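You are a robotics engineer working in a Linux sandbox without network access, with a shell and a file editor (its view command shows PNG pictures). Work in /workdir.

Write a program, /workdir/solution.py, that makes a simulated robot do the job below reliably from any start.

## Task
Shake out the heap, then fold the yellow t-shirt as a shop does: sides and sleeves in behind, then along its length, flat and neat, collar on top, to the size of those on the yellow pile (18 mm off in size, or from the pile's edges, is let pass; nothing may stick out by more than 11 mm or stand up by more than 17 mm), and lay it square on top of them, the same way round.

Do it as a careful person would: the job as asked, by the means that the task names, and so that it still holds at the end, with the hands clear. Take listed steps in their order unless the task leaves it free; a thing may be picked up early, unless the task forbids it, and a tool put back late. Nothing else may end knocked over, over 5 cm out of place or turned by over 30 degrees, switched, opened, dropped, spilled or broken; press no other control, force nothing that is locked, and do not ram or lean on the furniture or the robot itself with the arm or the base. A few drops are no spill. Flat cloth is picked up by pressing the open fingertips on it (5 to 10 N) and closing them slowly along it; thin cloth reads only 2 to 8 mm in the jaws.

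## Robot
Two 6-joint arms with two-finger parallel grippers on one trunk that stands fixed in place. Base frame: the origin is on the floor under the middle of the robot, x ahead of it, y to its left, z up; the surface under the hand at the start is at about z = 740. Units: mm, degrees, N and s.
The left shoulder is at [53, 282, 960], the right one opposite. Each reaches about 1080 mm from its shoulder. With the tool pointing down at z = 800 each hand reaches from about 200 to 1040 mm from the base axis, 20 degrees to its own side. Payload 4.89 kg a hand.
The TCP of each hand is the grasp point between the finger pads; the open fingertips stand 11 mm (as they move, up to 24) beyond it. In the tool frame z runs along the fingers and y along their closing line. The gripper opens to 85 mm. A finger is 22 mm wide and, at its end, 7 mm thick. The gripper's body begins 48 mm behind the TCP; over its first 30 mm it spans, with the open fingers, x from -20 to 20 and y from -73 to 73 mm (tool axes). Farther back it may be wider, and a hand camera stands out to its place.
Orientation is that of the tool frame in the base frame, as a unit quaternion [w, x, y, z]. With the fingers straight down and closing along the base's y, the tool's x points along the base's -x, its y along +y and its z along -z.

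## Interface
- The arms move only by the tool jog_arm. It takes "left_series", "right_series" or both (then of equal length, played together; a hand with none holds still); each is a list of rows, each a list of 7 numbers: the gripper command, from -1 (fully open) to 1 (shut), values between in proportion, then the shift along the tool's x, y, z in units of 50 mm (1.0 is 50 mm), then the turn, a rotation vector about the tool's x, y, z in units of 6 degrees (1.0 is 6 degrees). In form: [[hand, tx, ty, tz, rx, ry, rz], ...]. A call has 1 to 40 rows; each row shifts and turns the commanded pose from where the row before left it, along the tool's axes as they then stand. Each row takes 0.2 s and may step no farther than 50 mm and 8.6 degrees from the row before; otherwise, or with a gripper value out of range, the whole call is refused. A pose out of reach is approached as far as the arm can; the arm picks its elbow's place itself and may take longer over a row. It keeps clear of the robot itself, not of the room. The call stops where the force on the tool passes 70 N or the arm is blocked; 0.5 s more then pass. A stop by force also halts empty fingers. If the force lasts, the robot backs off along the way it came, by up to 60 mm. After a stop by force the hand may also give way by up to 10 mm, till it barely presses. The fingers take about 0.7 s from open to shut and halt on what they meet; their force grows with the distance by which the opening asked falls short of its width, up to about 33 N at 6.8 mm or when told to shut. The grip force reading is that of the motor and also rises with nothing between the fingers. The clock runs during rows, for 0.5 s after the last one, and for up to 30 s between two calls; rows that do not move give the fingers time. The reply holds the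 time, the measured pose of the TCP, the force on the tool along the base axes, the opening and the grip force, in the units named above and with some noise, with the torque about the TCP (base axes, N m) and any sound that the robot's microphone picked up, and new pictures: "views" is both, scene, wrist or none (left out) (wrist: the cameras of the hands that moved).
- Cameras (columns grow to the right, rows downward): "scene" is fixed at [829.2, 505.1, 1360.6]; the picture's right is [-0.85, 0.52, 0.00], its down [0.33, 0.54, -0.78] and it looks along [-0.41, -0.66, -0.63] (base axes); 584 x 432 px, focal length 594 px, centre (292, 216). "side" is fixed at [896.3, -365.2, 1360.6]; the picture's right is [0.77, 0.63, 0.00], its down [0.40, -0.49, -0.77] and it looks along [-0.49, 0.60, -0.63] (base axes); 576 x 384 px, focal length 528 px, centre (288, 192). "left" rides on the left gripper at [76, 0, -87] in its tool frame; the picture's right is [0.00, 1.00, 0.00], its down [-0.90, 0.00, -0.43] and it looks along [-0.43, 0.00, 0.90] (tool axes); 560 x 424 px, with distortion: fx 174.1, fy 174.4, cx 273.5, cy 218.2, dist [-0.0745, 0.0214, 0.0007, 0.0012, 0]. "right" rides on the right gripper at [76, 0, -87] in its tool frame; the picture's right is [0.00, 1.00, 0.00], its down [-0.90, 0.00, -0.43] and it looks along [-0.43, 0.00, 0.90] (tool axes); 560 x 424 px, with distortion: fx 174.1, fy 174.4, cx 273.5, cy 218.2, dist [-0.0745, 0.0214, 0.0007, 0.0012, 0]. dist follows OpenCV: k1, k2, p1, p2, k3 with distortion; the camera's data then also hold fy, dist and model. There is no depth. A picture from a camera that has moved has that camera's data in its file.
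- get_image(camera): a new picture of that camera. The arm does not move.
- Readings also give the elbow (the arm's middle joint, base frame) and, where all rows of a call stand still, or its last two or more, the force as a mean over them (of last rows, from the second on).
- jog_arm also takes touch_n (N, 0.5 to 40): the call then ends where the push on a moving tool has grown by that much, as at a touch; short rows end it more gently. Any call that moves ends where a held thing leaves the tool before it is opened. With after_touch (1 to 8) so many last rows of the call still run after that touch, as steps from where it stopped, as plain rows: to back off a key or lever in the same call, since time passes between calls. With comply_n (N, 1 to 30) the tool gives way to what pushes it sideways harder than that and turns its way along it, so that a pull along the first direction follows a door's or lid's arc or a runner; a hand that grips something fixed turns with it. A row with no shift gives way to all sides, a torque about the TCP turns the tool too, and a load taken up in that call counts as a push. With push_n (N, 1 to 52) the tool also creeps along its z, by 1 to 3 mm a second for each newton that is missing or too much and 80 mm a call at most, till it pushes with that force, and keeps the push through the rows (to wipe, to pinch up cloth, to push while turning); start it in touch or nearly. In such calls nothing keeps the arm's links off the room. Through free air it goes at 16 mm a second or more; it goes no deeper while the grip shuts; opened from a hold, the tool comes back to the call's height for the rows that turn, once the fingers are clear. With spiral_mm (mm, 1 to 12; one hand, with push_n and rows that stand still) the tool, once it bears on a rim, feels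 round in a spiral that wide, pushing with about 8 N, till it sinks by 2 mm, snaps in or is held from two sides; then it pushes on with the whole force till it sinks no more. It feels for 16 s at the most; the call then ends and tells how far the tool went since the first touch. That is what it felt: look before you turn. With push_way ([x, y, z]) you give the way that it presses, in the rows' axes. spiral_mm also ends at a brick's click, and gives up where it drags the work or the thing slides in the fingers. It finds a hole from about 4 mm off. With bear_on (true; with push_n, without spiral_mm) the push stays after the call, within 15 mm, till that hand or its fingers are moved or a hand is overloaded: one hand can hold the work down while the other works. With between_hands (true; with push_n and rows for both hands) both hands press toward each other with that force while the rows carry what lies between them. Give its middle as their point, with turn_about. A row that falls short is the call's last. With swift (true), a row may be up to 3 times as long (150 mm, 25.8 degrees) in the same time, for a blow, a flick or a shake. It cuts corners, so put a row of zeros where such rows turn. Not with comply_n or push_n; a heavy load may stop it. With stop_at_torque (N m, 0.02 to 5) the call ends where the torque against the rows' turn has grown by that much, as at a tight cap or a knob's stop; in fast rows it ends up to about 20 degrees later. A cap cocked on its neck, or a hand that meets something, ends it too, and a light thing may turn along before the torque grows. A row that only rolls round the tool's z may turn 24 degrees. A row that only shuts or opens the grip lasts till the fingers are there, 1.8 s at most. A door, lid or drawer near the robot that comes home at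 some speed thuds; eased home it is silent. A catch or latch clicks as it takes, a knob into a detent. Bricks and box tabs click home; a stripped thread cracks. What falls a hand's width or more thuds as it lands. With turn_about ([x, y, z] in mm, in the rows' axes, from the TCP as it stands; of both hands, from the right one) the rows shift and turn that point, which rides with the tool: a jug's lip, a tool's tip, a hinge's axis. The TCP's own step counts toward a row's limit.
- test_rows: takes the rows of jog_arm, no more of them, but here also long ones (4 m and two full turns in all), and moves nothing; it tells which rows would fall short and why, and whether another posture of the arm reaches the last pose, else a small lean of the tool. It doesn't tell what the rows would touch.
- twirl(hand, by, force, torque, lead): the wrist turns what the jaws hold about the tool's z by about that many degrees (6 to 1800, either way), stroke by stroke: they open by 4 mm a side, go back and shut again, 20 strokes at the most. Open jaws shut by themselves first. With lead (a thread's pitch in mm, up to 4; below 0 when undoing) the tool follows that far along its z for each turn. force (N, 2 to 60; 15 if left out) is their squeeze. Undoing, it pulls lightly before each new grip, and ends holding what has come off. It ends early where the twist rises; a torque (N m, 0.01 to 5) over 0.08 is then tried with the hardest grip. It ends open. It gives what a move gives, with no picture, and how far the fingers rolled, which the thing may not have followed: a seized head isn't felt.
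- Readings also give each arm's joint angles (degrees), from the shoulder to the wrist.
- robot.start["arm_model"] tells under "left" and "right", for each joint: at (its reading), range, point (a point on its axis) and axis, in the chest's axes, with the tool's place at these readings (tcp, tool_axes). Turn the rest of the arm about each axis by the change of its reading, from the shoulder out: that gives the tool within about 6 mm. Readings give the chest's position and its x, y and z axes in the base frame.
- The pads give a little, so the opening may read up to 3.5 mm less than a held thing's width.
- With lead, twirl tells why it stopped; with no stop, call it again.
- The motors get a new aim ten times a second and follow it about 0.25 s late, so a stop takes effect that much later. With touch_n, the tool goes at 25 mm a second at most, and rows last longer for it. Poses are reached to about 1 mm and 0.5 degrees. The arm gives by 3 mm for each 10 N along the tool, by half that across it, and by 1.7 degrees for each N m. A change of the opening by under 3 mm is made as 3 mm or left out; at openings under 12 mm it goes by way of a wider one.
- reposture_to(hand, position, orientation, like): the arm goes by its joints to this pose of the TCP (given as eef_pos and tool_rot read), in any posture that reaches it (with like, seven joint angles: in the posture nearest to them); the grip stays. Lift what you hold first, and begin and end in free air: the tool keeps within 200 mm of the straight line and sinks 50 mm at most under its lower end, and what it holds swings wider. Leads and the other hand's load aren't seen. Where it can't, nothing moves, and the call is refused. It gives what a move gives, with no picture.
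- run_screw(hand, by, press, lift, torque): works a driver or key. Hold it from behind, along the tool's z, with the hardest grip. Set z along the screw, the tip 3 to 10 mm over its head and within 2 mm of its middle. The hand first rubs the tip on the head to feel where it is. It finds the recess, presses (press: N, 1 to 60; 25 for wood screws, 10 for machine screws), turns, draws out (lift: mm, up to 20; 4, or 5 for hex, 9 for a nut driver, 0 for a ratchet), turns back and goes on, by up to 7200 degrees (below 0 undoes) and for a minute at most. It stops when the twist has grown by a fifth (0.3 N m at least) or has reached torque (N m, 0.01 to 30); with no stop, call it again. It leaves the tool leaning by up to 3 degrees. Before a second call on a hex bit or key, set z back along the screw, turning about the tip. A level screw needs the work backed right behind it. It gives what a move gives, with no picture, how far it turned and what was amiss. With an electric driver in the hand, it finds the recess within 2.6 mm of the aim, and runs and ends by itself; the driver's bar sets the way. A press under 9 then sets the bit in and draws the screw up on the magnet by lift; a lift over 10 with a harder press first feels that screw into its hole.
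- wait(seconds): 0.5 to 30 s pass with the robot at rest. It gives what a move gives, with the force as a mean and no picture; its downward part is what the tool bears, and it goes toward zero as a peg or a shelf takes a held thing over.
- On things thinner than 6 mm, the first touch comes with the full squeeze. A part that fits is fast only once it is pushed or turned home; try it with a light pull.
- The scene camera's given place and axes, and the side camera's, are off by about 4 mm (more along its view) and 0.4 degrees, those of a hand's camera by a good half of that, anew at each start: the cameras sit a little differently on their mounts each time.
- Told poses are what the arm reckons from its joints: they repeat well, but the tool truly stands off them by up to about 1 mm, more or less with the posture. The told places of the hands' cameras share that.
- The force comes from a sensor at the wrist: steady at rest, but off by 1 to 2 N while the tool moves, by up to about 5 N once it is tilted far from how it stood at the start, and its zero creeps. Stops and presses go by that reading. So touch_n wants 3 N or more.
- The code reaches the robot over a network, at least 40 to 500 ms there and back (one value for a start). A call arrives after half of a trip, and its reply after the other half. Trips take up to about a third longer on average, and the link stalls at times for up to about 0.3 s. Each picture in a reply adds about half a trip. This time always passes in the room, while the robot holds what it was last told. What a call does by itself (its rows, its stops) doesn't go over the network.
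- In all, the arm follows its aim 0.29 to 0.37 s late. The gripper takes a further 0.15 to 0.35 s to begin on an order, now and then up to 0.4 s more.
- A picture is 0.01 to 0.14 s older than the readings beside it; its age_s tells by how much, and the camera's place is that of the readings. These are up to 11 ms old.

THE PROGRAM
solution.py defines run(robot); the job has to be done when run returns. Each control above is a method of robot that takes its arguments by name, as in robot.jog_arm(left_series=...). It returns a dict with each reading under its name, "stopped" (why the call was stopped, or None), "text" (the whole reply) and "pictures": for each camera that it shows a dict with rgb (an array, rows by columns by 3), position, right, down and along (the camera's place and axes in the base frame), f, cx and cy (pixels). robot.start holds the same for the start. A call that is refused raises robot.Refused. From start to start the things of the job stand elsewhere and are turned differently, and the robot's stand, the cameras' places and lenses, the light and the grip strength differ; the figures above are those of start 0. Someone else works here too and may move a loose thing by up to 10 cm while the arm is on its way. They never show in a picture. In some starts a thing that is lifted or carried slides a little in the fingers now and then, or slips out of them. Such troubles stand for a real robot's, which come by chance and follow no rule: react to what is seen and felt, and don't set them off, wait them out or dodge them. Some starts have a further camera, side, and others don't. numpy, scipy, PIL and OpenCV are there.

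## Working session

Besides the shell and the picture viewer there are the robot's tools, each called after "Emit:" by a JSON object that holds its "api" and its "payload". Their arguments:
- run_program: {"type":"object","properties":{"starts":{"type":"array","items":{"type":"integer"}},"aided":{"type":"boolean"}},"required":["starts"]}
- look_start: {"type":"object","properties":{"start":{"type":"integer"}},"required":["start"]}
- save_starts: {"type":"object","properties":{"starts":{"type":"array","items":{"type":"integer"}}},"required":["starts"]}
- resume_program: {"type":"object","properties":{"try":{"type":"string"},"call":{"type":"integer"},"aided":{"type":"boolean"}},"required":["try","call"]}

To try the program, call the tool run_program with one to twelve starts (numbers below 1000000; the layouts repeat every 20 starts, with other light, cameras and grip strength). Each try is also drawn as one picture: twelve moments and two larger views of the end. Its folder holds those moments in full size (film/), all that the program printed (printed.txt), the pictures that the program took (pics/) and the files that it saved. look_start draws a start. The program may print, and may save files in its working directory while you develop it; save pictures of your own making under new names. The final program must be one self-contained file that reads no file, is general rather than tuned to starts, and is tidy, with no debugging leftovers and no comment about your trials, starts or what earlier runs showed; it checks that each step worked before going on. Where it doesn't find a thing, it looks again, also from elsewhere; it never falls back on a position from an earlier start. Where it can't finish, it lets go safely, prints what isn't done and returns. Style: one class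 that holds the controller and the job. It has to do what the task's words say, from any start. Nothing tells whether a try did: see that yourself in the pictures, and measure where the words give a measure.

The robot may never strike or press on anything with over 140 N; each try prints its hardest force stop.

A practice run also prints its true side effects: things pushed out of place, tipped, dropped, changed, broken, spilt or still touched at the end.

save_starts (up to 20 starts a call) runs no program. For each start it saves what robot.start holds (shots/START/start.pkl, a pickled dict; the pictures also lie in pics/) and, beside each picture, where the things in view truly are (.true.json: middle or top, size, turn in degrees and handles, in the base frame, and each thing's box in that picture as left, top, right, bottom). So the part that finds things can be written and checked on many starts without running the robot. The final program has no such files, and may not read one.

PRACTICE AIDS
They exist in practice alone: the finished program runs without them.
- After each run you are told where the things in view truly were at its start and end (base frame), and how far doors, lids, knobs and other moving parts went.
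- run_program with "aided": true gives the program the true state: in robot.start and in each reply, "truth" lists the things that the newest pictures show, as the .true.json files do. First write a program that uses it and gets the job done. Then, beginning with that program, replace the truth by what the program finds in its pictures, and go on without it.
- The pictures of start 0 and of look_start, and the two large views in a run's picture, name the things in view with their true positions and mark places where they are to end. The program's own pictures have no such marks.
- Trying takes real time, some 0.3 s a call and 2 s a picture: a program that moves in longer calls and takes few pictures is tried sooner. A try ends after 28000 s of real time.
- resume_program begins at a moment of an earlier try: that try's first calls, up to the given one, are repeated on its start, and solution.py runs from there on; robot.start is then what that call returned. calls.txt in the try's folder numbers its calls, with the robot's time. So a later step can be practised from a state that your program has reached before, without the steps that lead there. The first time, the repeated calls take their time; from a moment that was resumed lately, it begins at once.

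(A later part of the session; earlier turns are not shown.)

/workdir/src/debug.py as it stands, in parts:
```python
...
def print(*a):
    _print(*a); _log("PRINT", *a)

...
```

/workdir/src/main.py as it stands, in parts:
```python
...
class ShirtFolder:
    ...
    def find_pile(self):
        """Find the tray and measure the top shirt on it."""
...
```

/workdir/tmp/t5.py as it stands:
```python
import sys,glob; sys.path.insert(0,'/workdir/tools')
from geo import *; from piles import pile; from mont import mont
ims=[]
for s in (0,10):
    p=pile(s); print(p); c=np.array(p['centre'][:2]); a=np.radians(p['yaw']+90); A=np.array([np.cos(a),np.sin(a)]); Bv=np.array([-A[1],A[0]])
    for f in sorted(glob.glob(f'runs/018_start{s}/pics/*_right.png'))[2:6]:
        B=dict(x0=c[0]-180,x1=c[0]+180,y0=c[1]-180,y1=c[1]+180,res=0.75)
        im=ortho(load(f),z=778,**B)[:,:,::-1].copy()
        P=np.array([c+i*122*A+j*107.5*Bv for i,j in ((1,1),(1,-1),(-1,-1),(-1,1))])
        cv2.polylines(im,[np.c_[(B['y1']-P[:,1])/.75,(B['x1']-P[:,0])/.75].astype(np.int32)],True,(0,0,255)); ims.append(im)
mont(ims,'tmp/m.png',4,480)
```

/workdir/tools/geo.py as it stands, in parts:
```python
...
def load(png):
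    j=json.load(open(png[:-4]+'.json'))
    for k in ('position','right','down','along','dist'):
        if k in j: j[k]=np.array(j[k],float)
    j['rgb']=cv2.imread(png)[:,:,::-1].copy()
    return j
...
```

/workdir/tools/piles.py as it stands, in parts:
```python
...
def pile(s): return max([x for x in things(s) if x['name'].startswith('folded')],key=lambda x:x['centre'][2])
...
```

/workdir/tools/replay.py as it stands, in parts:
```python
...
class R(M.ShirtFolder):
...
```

```bash
cd /workdir; cat tools/replay.py tools/piles.py tools/ends.py; ls runs/030_start158 runs/030_start158/pics | head -60; cat runs/030_start158/printed.txt
```

```text
"""Offline perception on the stored pictures of a run."""
import sys,glob,os,re,ast; sys.path.insert(0,'/workdir/tools'); sys.path.insert(0,'/workdir/src')
import geo, numpy as np, main as M
class R(M.ShirtFolder):
    def __init__(s,run):
        s.d='/workdir/runs/'+run; s.wood={}; s.tray=np.zeros(M.GRID.shape[:2],bool); s.state={'t':0}; s.lane=200; s.berth={}; s.on_pile=False
        g={}
        for p in sorted(glob.glob(s.d+'/pics/*.png')):
            n,h=os.path.basename(p)[:-4].split('_')
            if int(n) and h in M.HANDS: g.setdefault(int(n),{})[h]=p
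        s.groups=[g[k] for k in sorted(g)]; s.k=0
        s.log=open(s.d+'/log.txt').read() if os.path.exists(s.d+'/log.txt') else ''
    def look(s,goals,height):
        g=s.groups[s.k]; s.k+=1
        s.state['pictures']={h:geo.load(p) for h,p in g.items()}
        return [s.top_down(h,height) for h in goals]
    def move(s,*a,**k): pass
    def shifted(s,*a,**k): pass
    def solos(s):
        k=[i for i,g in enumerate(s.groups) if list(g)==['right']]
        return k[::4]
import sys; sys.path.insert(0,'/workdir/tools')
from kin import *
import json,glob
def things(s):
    allt=[]
    for f in glob.glob(f'/workdir/shots/{s}/pics/*.true.json'):
        t=json.load(open(f)); allt+= t if isinstance(t,list) else t['things']
    return allt
def pile(s): return max([x for x in things(s) if x['name'].startswith('folded')],key=lambda x:x['centre'][2])
if __name__=='__main__':
  for s in range(20):
    p=pile(s); a=np.radians(p['yaw']+90); A=np.array([np.cos(a),np.sin(a)]); B=np.array([-A[1],A[0]])
    q=np.array(p['centre'][:2])+92*A+78*B
    d=q-[60,420]; az=np.degrees(np.arctan2(d[1],d[0]))
    t1=next(t for t in range(0,80,2) if links('left',np.r_[q,815],tool(az,t))[0]<808)
    t2=next((t for t in range(0,80,2) if links('left',np.r_[q,815],tool(np.degrees(a),t))[0]<808),99)
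    t3=next((t for t in range(0,80,2) if links('left',np.r_[q,815],tool(np.degrees(a)-90,t))[0]<808),99)
    print(s,p['centre'],p['yaw']+90,q.round(),round(np.hypot(*d)),'radial tilt',t1,'fwd',t2,'side',t3)
END={140:(450,-319,-102),141:(462,-292,-114),142:(605,-212,-109),143:(584,-292,-110),144:(563,-413,-83),145:(534,-290,-80),146:(562,-319,-69),147:(487,-304,-105),148:(558,-364,-64),149:(509,-320,-101),150:(587,-333,-70),151:(428,-339,-74),
152:(506,-354,-77),153:(560,-199,-98),154:(556,-215,-111),155:(452,-291,-88),156:(597,-388,-102),157:(461,-269,-82),158:(517,-237,-80),159:(617,-325,-102),160:(447,-318,-101),162:(604,-212,-110),167:(486,-304,-105),171:(429,-338,-73)}
def end(n): x,y,t=END[n]; return {'centre':[x,y,775],'yaw':t}
runs/030_start158:
calls.txt
film
film.png
pics
printed.txt
solution.py

runs/030_start158/pics:
000_left.json
000_left.png
000_right.json
000_right.png
000_scene.json
000_scene.png
000_side.json
000_side.png
001_left.json
001_left.png
001_right.json
001_right.png
002_right.json
002_right.png
003_right.json
003_right.png
005_right.json
005_right.png
006_right.json
006_right.png
007_left.json
007_left.png
007_right.json
007_right.png
018_left.json
018_left.png
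018_right.json
018_right.png
028_left.json
028_left.png
041_left.json
041_left.png
041_right.json
041_right.png
054_left.json
054_left.png
054_right.json
054_right.png
064_left.json
064_left.png
064_right.json
064_right.png
072_left.json
072_left.png
083_left.json
083_left.png
083_right.json
083_right.png
095_left.json
095_left.png
095_right.json
Beginning again: the shirt does not reach the edges of the pile.
The shirt lies folded on the pile.
```

```bash
cd /workdir; cat tools/t5.py; cat tools/geo.py | head -60; cat tools/lays.py; cat runs/030_start158/pics/001_right.json; ls runs | awk -F_ '{print $1}' | sort | uniq -c | tail -12
```

```text
"""Replays the final check of each run."""
from replay import *
for run in sys.argv[1:]:
    f=R(run); so=f.solos()
    if len(so)<3 or run=='028_start122': continue
    f.find_pile(); f.k=so[1]-1; f.find_pile(); p=f.pile; f.state['t']=350
    ax=np.array([M.direction(p.turn),M.left_of(M.direction(p.turn))]).T
    f.k=so[2]; t=f.top_of_pile(p.middle,M.PILE+21); ex=lambda z: (np.r_[z.max(0),-z.min(0)]-np.tile([p.length/2,p.width/2],2)).round()
    f.k=so[2]-1
    print(run,'rim',ex((t.rim-p.middle)@ax),'across',ex((t.outline-p.middle)@ax+[7,0]),'pile %.0f %.0f'%(p.length,p.width),f.fault_on_pile())
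import numpy as np, cv2, json, pickle
def load(png):
    j=json.load(open(png[:-4]+'.json'))
    for k in ('position','right','down','along','dist'):
        if k in j: j[k]=np.array(j[k],float)
    j['rgb']=cv2.imread(png)[:,:,::-1].copy()
    return j
def project(c,P):
    d=np.asarray(P,float)-c['position']
    z=d@c['along']; zz=np.where(z>1,z,1)
    x=d@c['right']/zz; y=d@c['down']/zz
    ok=z>1
    if c.get('dist') is not None:
        k1,k2,p1,p2,k3=c['dist']; r2=x*x+y*y
        ok&=r2<9
        g=1+k1*r2+k2*r2*r2+k3*r2**3
        x,y=x*g+2*p1*x*y+p2*(r2+2*x*x), y*g+p1*(r2+2*y*y)+2*p2*x*y
    u=c['f']*x+c['cx']; v=c.get('fy',c['f'])*y+c['cy']
    return np.where(ok,u,-1e3),np.where(ok,v,-1e3)
def ortho(c,z=740,x0=100,x1=1200,y0=-800,y1=1000,res=2.0):
    # rows: x descending (far at top), cols: y descending (left at left)
    xs=x1-res*(np.arange(int((x1-x0)/res))+.5); ys=y1-res*(np.arange(int((y1-y0)/res))+.5)
    X,Y=np.meshgrid(xs,ys,indexing='ij')
    u,v=project(c,np.stack([X,Y,np.full_like(X,z)],-1))
    return cv2.remap(c['rgb'],u.astype('f4'),v.astype('f4'),cv2.INTER_CUBIC)
def grid(im,x0=100,x1=1200,y0=-800,y1=1000,res=2.0,step=100):
    im=np.ascontiguousarray(im)
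    for x in range(int(np.ceil(x0/step))*step,int(x1)+1,step):
        r=int((x1-x)/res); cv2.line(im,(0,r),(8,r),(255,255,255)); cv2.putText(im,str(x),(10,r+4),0,0.35,(255,255,255))
        for y in range(int(np.ceil(y0/step))*step,int(y1)+1,step):
            cv2.drawMarker(im,(int((y1-y)/res),r),(255,255,255),cv2.MARKER_CROSS,4)
    for y in range(int(np.ceil(y0/step))*step,int(y1)+1,step):
        cv2.putText(im,str(y),(int((y1-y)/res)-12,12),0,0.35,(255,255,255))
    return im
"""Every lay of the given batches: edge errors, turn and print offset relative to the pile as measured just before."""
from replay import *
import pickle
from piles import pile as true_pile
out=[]
for d in sorted(sum([glob.glob('/workdir/runs/%s_start*'%b) for b in sys.argv[1:]],[])):
    run=os.path.basename(d); f=R(run); so=f.solos(); 
    try: f.find_pile()
    except Exception as e: print(run,'no pile',e); continue
    last=None
    for k in so[1:]:
        cam=geo.load(f.groups[k]['right']); z=cam['position'][2]
        check = z>740+M.PILE+152+24+87+8
        if not check:
            f.k=k-1
            try: f.find_pile(); last=k
            except Exception as e: last=None
            continue
        if last is None: continue
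        p=f.pile; ax=np.array([M.direction(p.turn),M.left_of(M.direction(p.turn))]).T
        f.k=k
        try: t=f.top_of_pile(p.middle,M.PILE+21)
        except Exception as e: continue
        ex=lambda z: (np.r_[z.max(0),-z.min(0)]-np.tile([p.length/2,p.width/2],2)).round()
        o=(t.outline-p.middle)@ax+[7,0]; r=M.fit_rectangle(o,0.0)
        tp=true_pile(int(run.split('start')[1])%20)
        print(run.ljust(13),p.middle.round(),'t%4.0f'%((p.turn+180)%360-180),'rim',ex((t.rim-p.middle)@ax),'across',ex(o),'rect',r.middle.round(),'%.1f L%.0f W%.0f'%(r.turn,r.length,r.width),'logo',((t.logo.mean(0)-p.logo.mean(0))@ax).round() if len(t.logo) else '')
        out.append((run,p.middle,p.turn,r.middle,r.turn,r.length,r.width)); last=None
pickle.dump(out,open('/workdir/tmp/lays.pkl','wb'))
{"position": [522.2, -250.1, 1211.3], "right": [-0.0019, 1.0, -0.0001], "down": [0.9023, 0.0018, 0.4312], "along": [0.4312, 0.0008, -0.9023], "f": 174.1, "cx": 273.5, "cy": 218.2, "fy": 174.4, "dist": [-0.0745, 0.0214, 0.0007, 0.0012, 0], "model": "radial", "age_s": 0.031}     12 019
     12 020
     12 021
     12 022
      3 023
     12 024
     12 025
     12 026
     12 027
     12 028
     12 029
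     12 030
```

```bash
cd /workdir; python - <<'E'
from PIL import Image
import numpy as np
rs=['030_start157','030_start158','030_start153','030_start167']
ims=[]
for r in rs:
    im=Image.open(f'runs/{r}/pics/001_right.png').convert('RGB').crop((170,215,390,305)).resize((880,360),Image.NEAREST)
    ims.append(np.asarray(im))
Image.fromarray(np.vstack([np.hstack(ims[:2]),np.hstack(ims[2:])])).save('tmp/fing2.png')
E
```

```text
(no output)
```

View /workdir/tmp/fing2.png

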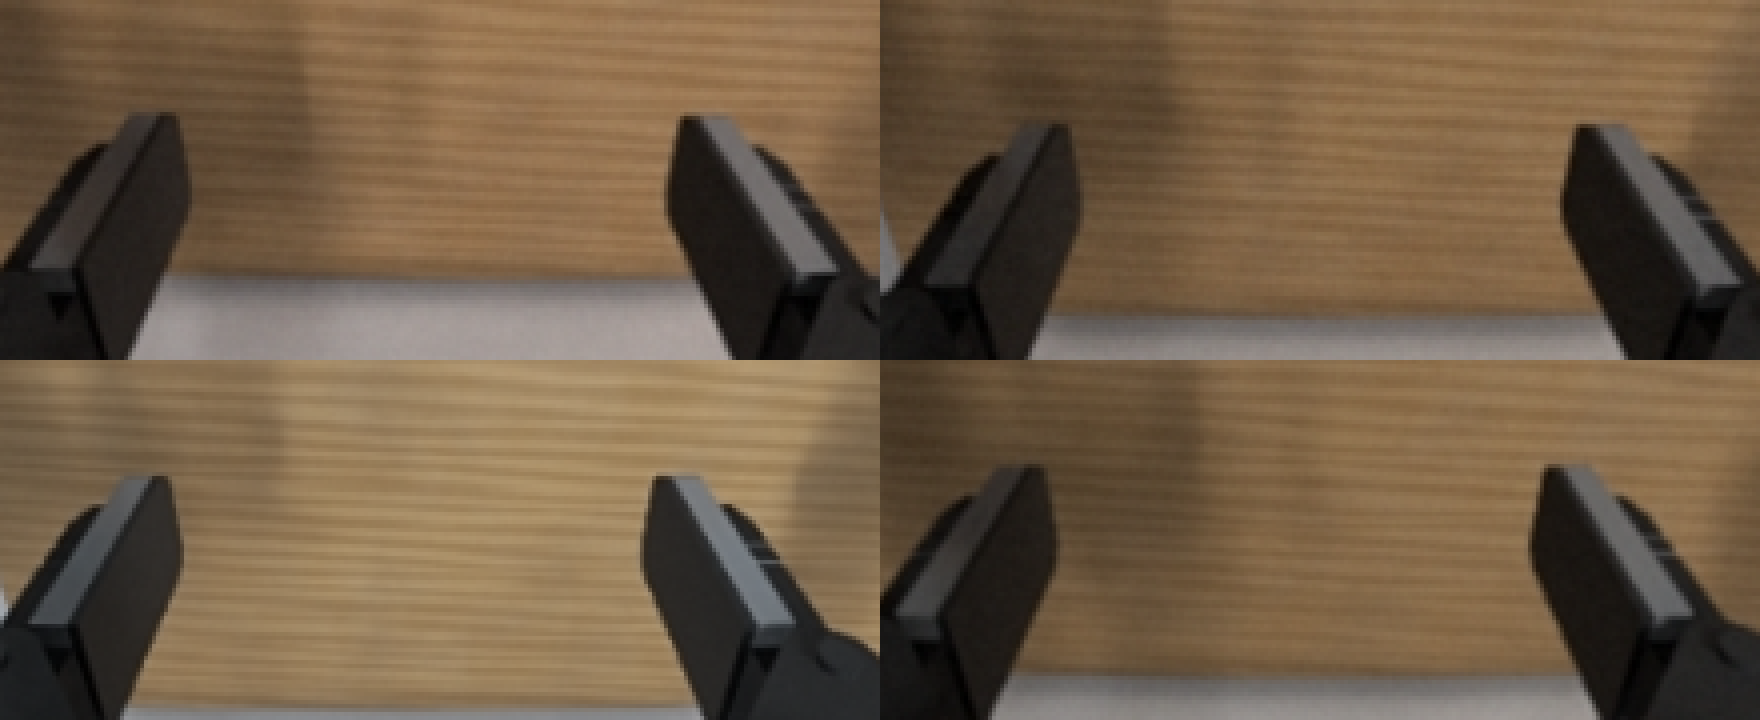

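```bash
cd /workdir; cat > tools/mount.py <<'E'
"""Fingertip places in the right hand's picture against the error of the first pile measurement."""
from replay import *
import cv2, pickle
from piles import pile as true_pile
def fingers(cam):
    f,cx,cy=cam['f'],cam['cx'],cam['cy']
    u=np.arange(-0.5,0.5,0.002); v=np.arange(0.06,0.34,0.002)
    U,V=np.meshgrid(u,v)
    val=cv2.remap(cam['rgb'][...,0].astype('f4'),(U*f+cx).astype('f4'),(V*cam['fy']+cy).astype('f4'),cv2.INTER_LINEAR)
    res=[]
    for s in (-1,1):
        back=np.median(val[(s*U>0.12)&(s*U<0.26)&(V>0.2)&(V<0.3)]); dark=np.median(val[(s*U>0.39)&(s*U<0.41)&(V>0.24)&(V<0.28)])
        m=(val<(back+dark)/2)&(s*U>0.25)
        m=cv2.morphologyEx(m.astype('u1'),cv2.MORPH_OPEN,np.ones((5,5),'u1'))>0
        n,l=cv2.connectedComponents(m.astype('u1'))
        k=l[np.argmin(abs(v-0.26)),np.argmin(abs(u-s*0.40))]
        m=l==k
        inner=np.array([ (s*u[r]).min() if r.any() else np.nan for r in m])
        rows=(v>0.2)&(v<0.27)
        res.append((np.nanmean(inner[rows]), v[m.any(1)].min(),back,dark))
    return res
if __name__=='__main__':
    out=[]
    for d in sorted(sum([glob.glob('/workdir/runs/%s_start*'%b) for b in sys.argv[1:]],[])):
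        run=os.path.basename(d); f=R(run)
        cam=geo.load(f.groups[0]['right'])
        r=fingers(cam); rl=fingers(geo.load(f.groups[0]['left']))
        try: f.find_pile()
        except Exception as e: print(run,'no pile',e); continue
        tp=true_pile(int(run.split('start')[1])%20)
        e=f.pile.middle-np.array(tp['centre'][:2]); et=(f.pile.turn-tp['yaw']-90+180)%360-180
        mid=(r[1][0]-r[0][0])/2; half=(r[1][0]+r[0][0])/2; top=(r[0][1]+r[1][1])/2
        print(run.ljust(13),'mid %.4f half %.4f top %.4f %.4f'%(mid,half,r[0][1],r[1][1]),'err',e.round(1),'%.1f'%et,'L%.0f W%.0f'%(f.pile.length,f.pile.width),'| left mid %.4f half %.4f top %.4f %.4f'%((rl[1][0]-rl[0][0])/2,(rl[1][0]+rl[0][0])/2,rl[0][1],rl[1][1]))
        out.append((mid,half,top,*e,et,f.pile.length,f.pile.width))
    pickle.dump(np.array(out),open('/workdir/tmp/mount.pkl','wb'))
E
cd tools && python mount.py 027 028 029 030; python - <<'E'
import pickle, numpy as np
a=pickle.load(open('/workdir/tmp/mount.pkl','rb'))
np.set_printoptions(precision=2,suppress=True,linewidth=150)
print(a.mean(0),a.std(0)); print(np.corrcoef(a.T))
E
```

```text
027_start100  mid 0.0024 half 0.3408 top 0.1380 0.1400 err [-2.7  1.2] 0.3 L236 W208 | left mid -0.0123 half 0.3413 top 0.1560 0.1540
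027_start101  mid 0.0009 half 0.3389 top 0.1400 0.1420 err [ 0.8 -0.1] 0.7 L235 W207 | left mid -0.0093 half 0.3509 top 0.1480 0.1460
027_start102  mid 0.0031 half 0.3354 top 0.1460 0.1460 err [ 0.8 -0.2] 0.7 L235 W207 | left mid -0.0061 half 0.3457 top 0.1600 0.1600
027_start104  mid 0.0034 half 0.3509 top 0.1320 0.1320 err [-4.6  1. ] -1.0 L237 W211 | left mid -0.0261 half 0.3408 top 0.1360 0.1360
027_start105  mid -0.0067 half 0.3572 top 0.1620 0.1640 err [ 1.4 -0.4] -1.2 L241 W213 | left mid -0.0031 half 0.3381 top 0.1560 0.1540
027_start106  mid 0.0063 half 0.3548 top 0.1520 0.1520 err [-1.7  1. ] 0.5 L239 W213 | left mid -0.0059 half 0.3441 top 0.1580 0.1620
027_start107  mid -0.0045 half 0.3495 top 0.1300 0.1360 err [-1.8  1.8] -0.8 L238 W210 | left mid 0.0083 half 0.3555 top 0.1680 0.1680
027_start111  mid -0.0055 half 0.3430 top 0.1580 0.1620 err [1.1 0.1] -0.3 L236 W209 | left mid 0.0081 half 0.3456 top 0.1480 0.1480
027_start112  mid -0.0086 half 0.3396 top 0.1460 0.1440 err [ 0.2 -2.2] 0.6 L235 W208 | left mid -0.0127 half 0.3458 top 0.1600 0.1660
027_start113  mid 0.0037 half 0.3501 top 0.1260 0.1320 err [-5.   2.7] 0.3 L238 W210 | left mid 0.0063 half 0.3575 top 0.1780 0.1740
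027_start114  mid 0.0004 half 0.3427 top 0.1400 0.1460 err [-0.3  0.5] 0.7 L237 W209 | left mid -0.0219 half 0.3670 top 0.1480 0.1440
027_start117  mid -0.0113 half 0.3520 top 0.1580 0.1580 err [1.1 1.6] -0.0 L238 W211 | left mid -0.0179 half 0.3518 top 0.1520 0.1520
028_start122  mid 0.0004 half 0.3550 top 0.1300 0.1440 err [-2.   1.5] -0.4 L240 W211 | left mid 0.0057 half 0.3372 top 0.1360 0.1340
028_start123  mid -0.0078 half 0.3545 top 0.1700 0.1700 err [ 1.9 -1.1] 0.3 L239 W210 | left mid 0.0159 half 0.3404 top 0.1720 0.1760
028_start124  mid 0.0056 half 0.3501 top 0.1740 0.1740 err [2.5 0.4] -1.3 L238 W210 | left mid 0.0155 half 0.3478 top 0.1700 0.1720
028_start128  mid -0.0117 half 0.3376 top 0.1300 0.1320 err [-1.2 -2. ] 0.8 L234 W209 | left mid -0.0036 half 0.3415 top 0.1340 0.1340
028_start129  mid -0.0231 half 0.3463 top 0.1420 0.1460 err [-0.8 -3. ] 0.4 L238 W209 | left mid 0.0078 half 0.3396 top 0.1420 0.1420
028_start130  mid -0.0052 half 0.3445 top 0.1500 0.1560 err [-1.5 -0.7] 0.6 L235 W211 | left mid 0.0122 half 0.3465 top 0.1620 0.1600
028_start131  mid 0.0097 half 0.3598 top 0.1520 0.1540 err [-2.8  2.7] -0.7 L241 W214 | left mid -0.0164 half 0.3622 top 0.1420 0.1420
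028_start134  mid 0.0110 half 0.3438 top 0.1560 0.1540 err [-1.   1.2] 0.9 L236 W209 | left mid 0.0055 half 0.3379 top 0.1580 0.1580
028_start135  mid -0.0272 half 0.3537 top 0.1480 0.1520 err [-3.  -2.3] -1.1 L238 W212 | left mid -0.0010 half 0.3422 top 0.1640 0.1640
028_start136  mid 0.0153 half 0.3437 top 0.1460 0.1480 err [-1.3  1.8] 0.4 L236 W208 | left mid -0.0097 half 0.3486 top 0.1280 0.1280
028_start138  mid 0.0101 half 0.3414 top 0.1420 0.1440 err [-0.6  1.3] -0.3 L236 W208 | left mid -0.0094 half 0.3411 top 0.1360 0.1380
028_start139  mid -0.0100 half 0.3463 top 0.1520 0.1520 err [0.  0.4] 0.6 L237 W210 | left mid 0.0010 half 0.3395 top 0.1600 0.1580
029_start140  mid 0.0004 half 0.3403 top 0.1320 0.1360 err [-3.1  1.3] 0.1 L236 W208 | left mid 0.0014 half 0.3403 top 0.1460 0.1440
029_start141  mid -0.0145 half 0.3442 top 0.1480 0.1460 err [ 1.7 -2.1] 0.9 L237 W209 | left mid 0.0073 half 0.3544 top 0.1640 0.1680
029_start142  mid 0.0039 half 0.3515 top 0.1560 0.1580 err [-0.8  2.1] 0.3 L239 W210 | left mid -0.0123 half 0.3375 top 0.1500 0.1480
029_start143  mid -0.0179 half 0.3400 top 0.1300 0.1320 err [-3.  -1.2] 0.9 L235 W208 | left mid 0.0275 half 0.3551 top 0.1460 0.1440
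029_start144  mid 0.0063 half 0.3534 top 0.1580 0.1620 err [-0.6  3.2] -0.7 L240 W211 | left mid 0.0059 half 0.3353 top 0.1680 0.1720
029_start145  mid 0.0152 half 0.3607 top 0.1500 0.1640 err [-0.5  3.7] -2.2 L240 W213 | left mid -0.0001 half 0.3600 top 0.1660 0.1680
029_start146  mid -0.0177 half 0.3497 top 0.1660 0.1700 err [ 0.7 -2.8] 0.5 L237 W212 | left mid -0.0095 half 0.3484 top 0.1660 0.1680
029_start147  mid -0.0028 half 0.3504 top 0.1440 0.1460 err [0.1 1.2] -0.5 L239 W210 | left mid 0.0020 half 0.3505 top 0.1780 0.1800
029_start148  mid -0.0013 half 0.3535 top 0.1820 0.1820 err [4.5 0. ] 0.6 L239 W212 | left mid 0.0157 half 0.3570 top 0.1620 0.1640
029_start149  mid -0.0043 half 0.3346 top 0.1460 0.1460 err [-2.   0.6] 0.9 L235 W207 | left mid -0.0014 half 0.3496 top 0.1480 0.1500
029_start150  mid 0.0051 half 0.3511 top 0.1740 0.1740 err [2.8 1.7] 0.6 L238 W212 | left mid -0.0024 half 0.3410 top 0.1440 0.1400
029_start151  mid 0.0026 half 0.3410 top 0.1340 0.1340 err [-2.2  0.8] 0.3 L236 W209 | left mid 0.0004 half 0.3507 top 0.1520 0.1520
030_start152  mid -0.0032 half 0.3564 top 0.1540 0.1540 err [-1.6  0.4] -0.9 L241 W212 | left mid -0.0011 half 0.3411 top 0.1420 0.1380
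030_start153  mid -0.0054 half 0.3326 top 0.1440 0.1460 err [-1.  -0.7] 0.6 L234 W205 | left mid -0.0052 half 0.3473 top 0.1460 0.1420
030_start154  mid -0.0181 half 0.3531 top 0.1440 0.1520 err [-1.2 -1.9] 0.0 L239 W209 | left mid -0.0008 half 0.3528 top 0.1600 0.1580
030_start155  mid 0.0145 half 0.3454 top 0.1380 0.1400 err [-2.   0.7] -1.1 L236 W210 | left mid -0.0205 half 0.3519 top 0.1480 0.1520
030_start156  mid -0.0179 half 0.3483 top 0.1540 0.1600 err [ 0.5 -1.6] -0.4 L237 W210 | left mid -0.0057 half 0.3443 top 0.1440 0.1420
030_start157  mid 0.0186 half 0.3453 top 0.1420 0.1460 err [-2.4  5.7] -0.3 L236 W209 | left mid 0.0035 half 0.3426 top 0.1500 0.1480
030_start158  mid 0.0375 half 0.3504 top 0.1540 0.1600 err [-1.6  6.8] -0.1 L239 W211 | left mid 0.0062 half 0.3491 top 0.1620 0.1640
030_start159  mid 0.0119 half 0.3381 top 0.1440 0.1440 err [-0.3  4.9] 0.8 L236 W208 | left mid 0.0075 half 0.3291 top 0.1360 0.1360
030_start160  mid 0.0061 half 0.3383 top 0.1420 0.1440 err [-2.  -0.3] 0.3 L235 W208 | left mid -0.0218 half 0.3540 top 0.1560 0.1540
030_start162  mid 0.0187 half 0.3569 top 0.1620 0.1620 err [1.9 3.1] 0.6 L240 W210 | left mid -0.0106 half 0.3422 top 0.1560 0.1540
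030_start167  mid -0.0030 half 0.3421 top 0.1300 0.1340 err [-2.4 -0.7] -0.2 L236 W208 | left mid -0.0026 half 0.3331 top 0.1500 0.1480
030_start171  mid -0.0123 half 0.3536 top 0.1820 0.1840 err [2.2 1.4] -0.8 L239 W212 | left mid 0.0043 half 0.3473 top 0.1380 0.1380
[ -0.     0.35   0.15  -0.68   0.7    0.03 237.25 209.77] [0.01 0.01 0.01 1.93 2.07 0.72 1.91 1.86]
[[ 1.    0.06 -0.   -0.12  0.84 -0.11  0.13  0.05]
 [ 0.06  1.    0.5   0.17  0.23 -0.59  0.95  0.89]
 [-0.    0.5   1.    0.78  0.04 -0.15  0.47  0.51]
 [-0.12  0.17  0.78  1.   -0.15  0.11  0.18  0.12]
 [ 0.84  0.23  0.04 -0.15  1.   -0.22  0.32  0.18]
 [-0.11 -0.59 -0.15  0.11 -0.22  1.   -0.54 -0.52]
 [ 0.13  0.95  0.47  0.18  0.32 -0.54  1.    0.8 ]
 [ 0.05  0.89  0.51  0.12  0.18 -0.52  0.8   1.  ]]
```

```bash
cd /workdir; cat > tools/mount2.py <<'E'
"""Per-look scatter of the fingertip measure."""
from replay import *
import cv2, pickle
def fingertips(camera):
    light = cv2.GaussianBlur(np.log(camera["rgb"].max(axis=2) + np.float32(8)), (0, 0), 0.7)
    def profile(x, y):
        columns, rows = np.meshgrid(camera["cx"] + camera["f"] * x, camera["cy"] + camera["f"] * y)
        return cv2.remap(light, columns.astype(np.float32), rows.astype(np.float32), cv2.INTER_LINEAR)
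    def darkest_step(values, places):
        fall = np.maximum(values[:-6] - values[6:], 0)**4
        return places[3:-3] @ fall / max(fall.sum(), 1e-12)
    out=[]
    xs, ys = np.arange(0.27, 0.42, 0.002), np.arange(0.08, 0.22, 0.002)
    for side in (-1, 1):
        gap = darkest_step(profile(side * xs, np.linspace(0.21, 0.26, 9)).mean(0), xs)
        end = darkest_step(profile(side * (gap + np.linspace(0.02, 0.035, 4)), ys).mean(1), ys)
        out.append((gap,end))
    out=np.array(out)
    return (out[1,0]-out[0,0])/2, out[:,0].mean(), out[:,1].mean()
if __name__=='__main__':
    allm=[]
    for d in sorted(sum([glob.glob('/workdir/runs/%s_start*'%b) for b in sys.argv[1:]],[])):
        run=os.path.basename(d); f=R(run); s=run.ljust(13)
        for h in M.HANDS:
            a=np.array([fingertips(geo.load(g[h])) for g in f.groups if h in g])
            m=np.median(a,0); dev=abs(a-m)
            s+=' | %s n%2d %7.4f %.4f %.4f first %s med %s max %s'%(h[0],len(a),*m,(dev[0]*120).round(1),(np.median(dev,0)*120).round(1),(dev.max(0)*120).round(1))
            allm.append(m)
        print(s)
    allm=np.array(allm); print(allm.mean(0),allm.std(0), allm[::2].mean(0), allm[1::2].mean(0))
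E
cd tools && python mount2.py 027 028 029 030
```

```text
027_start100  | l n19 -0.0118 0.3395 0.1545 first [0.  0.1 0. ] med [0.  0.1 0. ] max [0.1 0.1 0.3] | r n33  0.0022 0.3410 0.1402 first [0.  0.  0.1] med [0.  0.  0.1] max [0.1 0.4 0.2]
027_start101  | l n21 -0.0098 0.3493 0.1466 first [0.  0.1 0.1] med [0.  0.1 0. ] max [0.  0.3 0.5] | r n36  0.0019 0.3386 0.1415 first [0. 0. 0.] med [0. 0. 0.] max [0.1 0.3 1.1]
027_start102  | l n15 -0.0062 0.3447 0.1605 first [0. 0. 0.] med [0. 0. 0.] max [0.  0.2 0.1] | r n30  0.0029 0.3357 0.1484 first [0. 0. 0.] med [0. 0. 0.] max [0.1 0.1 1.7]
027_start104  | l n22 -0.0268 0.3394 0.1365 first [0.  0.1 0.1] med [0.  0.1 0.1] max [0.  0.3 0.2] | r n22  0.0038 0.3501 0.1329 first [0.  0.  0.1] med [0.  0.1 0. ] max [0.1 0.3 0.1]
027_start105  | l n14 -0.0032 0.3367 0.1551 first [0. 0. 0.] med [0. 0. 0.] max [0.  0.2 0.1] | r n29 -0.0074 0.3581 0.1654 first [0.  0.  0.1] med [0. 0. 0.] max [0.1 0.3 0.1]
027_start106  | l n14 -0.0063 0.3424 0.1591 first [0.  0.  0.1] med [0. 0. 0.] max [0.  0.4 0.2] | r n29  0.0068 0.3527 0.1528 first [0.  0.2 0. ] med [0. 0. 0.] max [0.2 0.3 0.2]
027_start107  | l n15  0.0082 0.3541 0.1675 first [0.  0.1 0. ] med [0.  0.1 0. ] max [0.  0.2 0.1] | r n30 -0.0042 0.3487 0.1337 first [0. 0. 0.] med [0.  0.1 0. ] max [0.1 0.2 0.1]
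027_start111  | l n23  0.0079 0.3444 0.1480 first [0. 0. 0.] med [0. 0. 0.] max [0.1 0.3 0.1] | r n34 -0.0045 0.3436 0.1620 first [0. 0. 0.] med [0. 0. 0.] max [0.3 0.3 0.1]
027_start112  | l n23 -0.0136 0.3450 0.1633 first [0.  0.  0.1] med [0.  0.  0.1] max [0.  0.3 0.1] | r n29 -0.0077 0.3392 0.1462 first [0. 0. 0.] med [0. 0. 0.] max [0.1 0.2 0.1]
027_start113  | l n14  0.0066 0.3565 0.1762 first [0. 0. 0.] med [0. 0. 0.] max [0.  0.2 0.1] | r n29  0.0033 0.3500 0.1317 first [0.  0.  0.1] med [0.  0.1 0.1] max [0.1 0.2 0.2]
027_start114  | l n26 -0.0217 0.3644 0.1465 first [0.  0.1 0. ] med [0.  0.1 0. ] max [0.1 0.3 0.1] | r n40  0.0003 0.3423 0.1444 first [0. 0. 0.] med [0. 0. 0.] max [0.1 0.1 0.1]
027_start117  | l n16 -0.0183 0.3504 0.1515 first [0. 0. 0.] med [0. 0. 0.] max [0.1 0.3 0.1] | r n31 -0.0111 0.3517 0.1597 first [0.1 0.  0. ] med [0. 0. 0.] max [0.1 0.2 0.1]
028_start122  | l n28  0.0059 0.3354 0.1356 first [0.  0.  0.1] med [0. 0. 0.] max [0.  0.3 0.1] | r n38 -0.0006 0.3560 0.1431 first [0.  0.1 0. ] med [0.  0.1 0. ] max [0.1 0.2 0.1]
028_start123  | l n15  0.0153 0.3393 0.1736 first [0. 0. 0.] med [0. 0. 0.] max [0.1 0.4 0.1] | r n26 -0.0073 0.3542 0.1709 first [0. 0. 0.] med [0. 0. 0.] max [0.1 0.2 0.1]
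028_start124  | l n18  0.0148 0.3463 0.1708 first [0.  0.1 0.1] med [0.  0.1 0.1] max [0.1 0.2 0.2] | r n29  0.0062 0.3500 0.1757 first [0. 0. 0.] med [0. 0. 0.] max [0.1 0.3 0.2]
028_start128  | l n13 -0.0041 0.3402 0.1348 first [0.  0.  0.1] med [0. 0. 0.] max [0.  0.2 0.2] | r n24 -0.0112 0.3370 0.1316 first [0.  0.1 0.1] med [0.  0.1 0.1] max [0.1 0.2 0.1]
028_start129  | l n23  0.0072 0.3374 0.1415 first [0.  0.2 0.1] med [0.  0.1 0. ] max [0.  0.3 0.2] | r n24 -0.0224 0.3456 0.1447 first [0.  0.1 0. ] med [0.  0.1 0. ] max [0.1 0.2 0.1]
028_start130  | l n17  0.0118 0.3456 0.1619 first [0. 0. 0.] med [0. 0. 0.] max [0.  0.3 0.2] | r n28 -0.0042 0.3445 0.1568 first [0.1 0.  0. ] med [0.  0.  0.1] max [0.9 0.9 0.2]
028_start131  | l n29 -0.0165 0.3602 0.1429 first [0.  0.2 0. ] med [0.  0.1 0. ] max [0.1 0.3 0.1] | r n51  0.0104 0.3598 0.1543 first [0.  0.  0.1] med [0. 0. 0.] max [0.1 0.3 0.2]
028_start134  | l n14  0.0055 0.3362 0.1565 first [0.  0.  0.1] med [0. 0. 0.] max [0.  0.3 0.1] | r n25  0.0108 0.3437 0.1574 first [0. 0. 0.] med [0.  0.1 0. ] max [0.2 0.1 0.1]
028_start135  | l n13 -0.0009 0.3410 0.1635 first [0. 0. 0.] med [0. 0. 0.] max [0.1 0.2 0.2] | r n24 -0.0273 0.3539 0.1515 first [0.  0.1 0. ] med [0.  0.1 0. ] max [0.1 0.3 0.2]
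028_start136  | l n18 -0.0109 0.3475 0.1303 first [0.  0.1 0. ] med [0. 0. 0.] max [0.1 0.3 0.2] | r n28  0.0158 0.3427 0.1470 first [0. 0. 0.] med [0.  0.1 0. ] max [0.2 0.3 0.1]
028_start138  | l n19 -0.0098 0.3385 0.1369 first [0.  0.1 0. ] med [0.  0.1 0. ] max [0.1 0.2 0.3] | r n30  0.0096 0.3421 0.1457 first [0. 0. 0.] med [0.  0.1 0.1] max [0.1 0.3 0.2]
028_start139  | l n14  0.0006 0.3387 0.1588 first [0. 0. 0.] med [0. 0. 0.] max [0.1 0.3 0.2] | r n25 -0.0095 0.3464 0.1545 first [0. 0. 0.] med [0. 0. 0.] max [0.1 0.3 0.1]
029_start140  | l n16  0.0016 0.3368 0.1435 first [0.  0.2 0.1] med [0.  0.1 0. ] max [0.1 0.2 0.2] | r n27 -0.0002 0.3402 0.1344 first [0.  0.  0.1] med [0.  0.  0.1] max [0.1 0.3 0.2]
029_start141  | l n22  0.0069 0.3539 0.1661 first [0. 0. 0.] med [0. 0. 0.] max [0.1 0.3 0.8] | r n32 -0.0140 0.3441 0.1479 first [0. 0. 0.] med [0. 0. 0.] max [0.1 0.3 0.1]
029_start142  | l n14 -0.0120 0.3362 0.1484 first [0.  0.  0.1] med [0. 0. 0.] max [0.  0.3 0.1] | r n25  0.0035 0.3513 0.1572 first [0. 0. 0.] med [0.  0.1 0. ] max [0.3 0.4 0.6]
029_start143  | l n32  0.0269 0.3535 0.1442 first [0. 0. 0.] med [0. 0. 0.] max [0.1 0.3 0.1] | r n54 -0.0172 0.3395 0.1338 first [0.  0.1 0. ] med [0.  0.1 0. ] max [0.2 0.3 1.2]
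029_start144  | l n23  0.0056 0.3345 0.1704 first [0.  0.  0.1] med [0. 0. 0.] max [0.1 0.2 0.1] | r n33  0.0063 0.3533 0.1621 first [0.  0.  0.1] med [0. 0. 0.] max [0.1 0.4 0.1]
029_start145  | l n25  0.0003 0.3587 0.1669 first [0. 0. 0.] med [0. 0. 0.] max [0.1 0.3 0.1] | r n35  0.0141 0.3624 0.1637 first [0. 0. 0.] med [0.  0.1 0. ] max [0.4 0.6 0.2]
029_start146  | l n35 -0.0098 0.3476 0.1671 first [0.  0.1 0.1] med [0.  0.1 0.1] max [0.1 0.3 0.1] | r n45 -0.0177 0.3499 0.1701 first [0.  0.1 0. ] med [0.  0.1 0. ] max [0.1 0.3 0.3]
029_start147  | l n14  0.0013 0.3494 0.1796 first [0.  0.1 0. ] med [0.  0.1 0. ] max [0.1 0.3 0.1] | r n25 -0.0020 0.3494 0.1448 first [0.1 0.  0. ] med [0. 0. 0.] max [0.1 0.4 0.2]
029_start148  | l n21  0.0155 0.3561 0.1624 first [0.  0.1 0.2] med [0.  0.1 0.1] max [0.1 0.4 0.2] | r n32 -0.0011 0.3534 0.1828 first [0. 0. 0.] med [0. 0. 0.] max [0.1 0.3 0.1]
029_start149  | l n33 -0.0019 0.3483 0.1492 first [0.  0.  0.1] med [0.  0.1 0.1] max [0.1 0.4 0.2] | r n55 -0.0036 0.3325 0.1447 first [0.  0.1 0.1] med [0.  0.1 0.1] max [0.1 0.2 0.1]
029_start150  | l n14 -0.0027 0.3395 0.1425 first [0. 0. 0.] med [0. 0. 0.] max [0.  0.3 0.1] | r n25  0.0056 0.3508 0.1751 first [0. 0. 0.] med [0.  0.1 0. ] max [0.1 0.3 0.1]
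029_start151  | l n33  0.0002 0.3492 0.1510 first [0. 0. 0.] med [0.  0.1 0. ] max [0.1 0.3 0.1] | r n54  0.0032 0.3406 0.1353 first [0. 0. 0.] med [0. 0. 0.] max [0.  0.4 0.2]
030_start152  | l n14 -0.0017 0.3397 0.1397 first [0.  0.1 0. ] med [0. 0. 0.] max [0.1 0.2 0.1] | r n25 -0.0028 0.3560 0.1553 first [0. 0. 0.] med [0. 0. 0.] max [0.3 0.3 0.1]
030_start153  | l n14 -0.0046 0.3452 0.1433 first [0. 0. 0.] med [0. 0. 0.] max [0.  0.3 0.1] | r n25 -0.0053 0.3325 0.1465 first [0. 0. 0.] med [0.  0.1 0. ] max [0.1 0.2 0.1]
030_start154  | l n13 -0.0008 0.3506 0.1586 first [0.  0.1 0.1] med [0.  0.1 0. ] max [0.  0.3 0.1] | r n24 -0.0182 0.3532 0.1496 first [0. 0. 0.] med [0. 0. 0.] max [0.1 0.3 1.6]
030_start155  | l n25 -0.0199 0.3500 0.1495 first [0. 0. 0.] med [0. 0. 0.] max [0.1 0.3 0.2] | r n36  0.0139 0.3461 0.1411 first [0.  0.1 0. ] med [0.  0.1 0. ] max [0.2 0.3 0.2]
030_start156  | l n17 -0.0064 0.3431 0.1427 first [0.  0.1 0.1] med [0. 0. 0.] max [0.  0.3 0.1] | r n28 -0.0171 0.3489 0.1597 first [0.1 0.  0. ] med [0.  0.1 0. ] max [0.1 0.2 0.2]
030_start157  | l n13  0.0035 0.3407 0.1483 first [0.  0.  0.1] med [0.  0.1 0. ] max [0.1 0.3 0.2] | r n24  0.0186 0.3450 0.1453 first [0.  0.1 0. ] med [0.  0.1 0. ] max [0.3 0.2 0.1]
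030_start158  | l n42  0.0063 0.3475 0.1620 first [0.  0.1 0. ] med [0. 0. 0.] max [0.1 0.3 0.2] | r n61  0.0373 0.3506 0.1597 first [0.  0.  0.1] med [0.  0.1 0. ] max [2.5 2.6 2.3]
030_start159  | l n22  0.0068 0.3278 0.1360 first [0. 0. 0.] med [0. 0. 0.] max [0.  0.2 0.1] | r n32  0.0123 0.3374 0.1449 first [0. 0. 0.] med [0.  0.1 0. ] max [0.  0.2 0.2]
030_start160  | l n18 -0.0216 0.3516 0.1548 first [0.  0.1 0.1] med [0.  0.1 0.1] max [0.1 0.3 0.3] | r n28  0.0058 0.3379 0.1442 first [0.  0.  0.1] med [0.  0.1 0. ] max [0.1 0.2 0.1]
030_start162  | l n14 -0.0103 0.3412 0.1557 first [0. 0. 0.] med [0. 0. 0.] max [0.1 0.2 0.1] | r n25  0.0193 0.3569 0.1644 first [0.1 0.  0. ] med [0.  0.1 0. ] max [0.2 0.3 0.6]
030_start167  | l n17 -0.0029 0.3316 0.1486 first [0.  0.1 0. ] med [0. 0. 0.] max [0.1 0.2 0.1] | r n28 -0.0022 0.3418 0.1331 first [0.1 0.  0. ] med [0.  0.1 0. ] max [0.1 0.3 0.1]
030_start171  | l n26  0.0039 0.3458 0.1376 first [0. 0. 0.] med [0. 0. 0.] max [0.1 0.4 0.4] | r n37 -0.0118 0.3539 0.1837 first [0.  0.  0.1] med [0. 0. 0.] max [0.1 0.3 0.1]
[-0.00113117  0.34590124  0.15220204] [0.01148425 0.00751906 0.01271926] [-0.00191364  0.34482095  0.15291926] [-0.00034869  0.34698153  0.15148482]
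```

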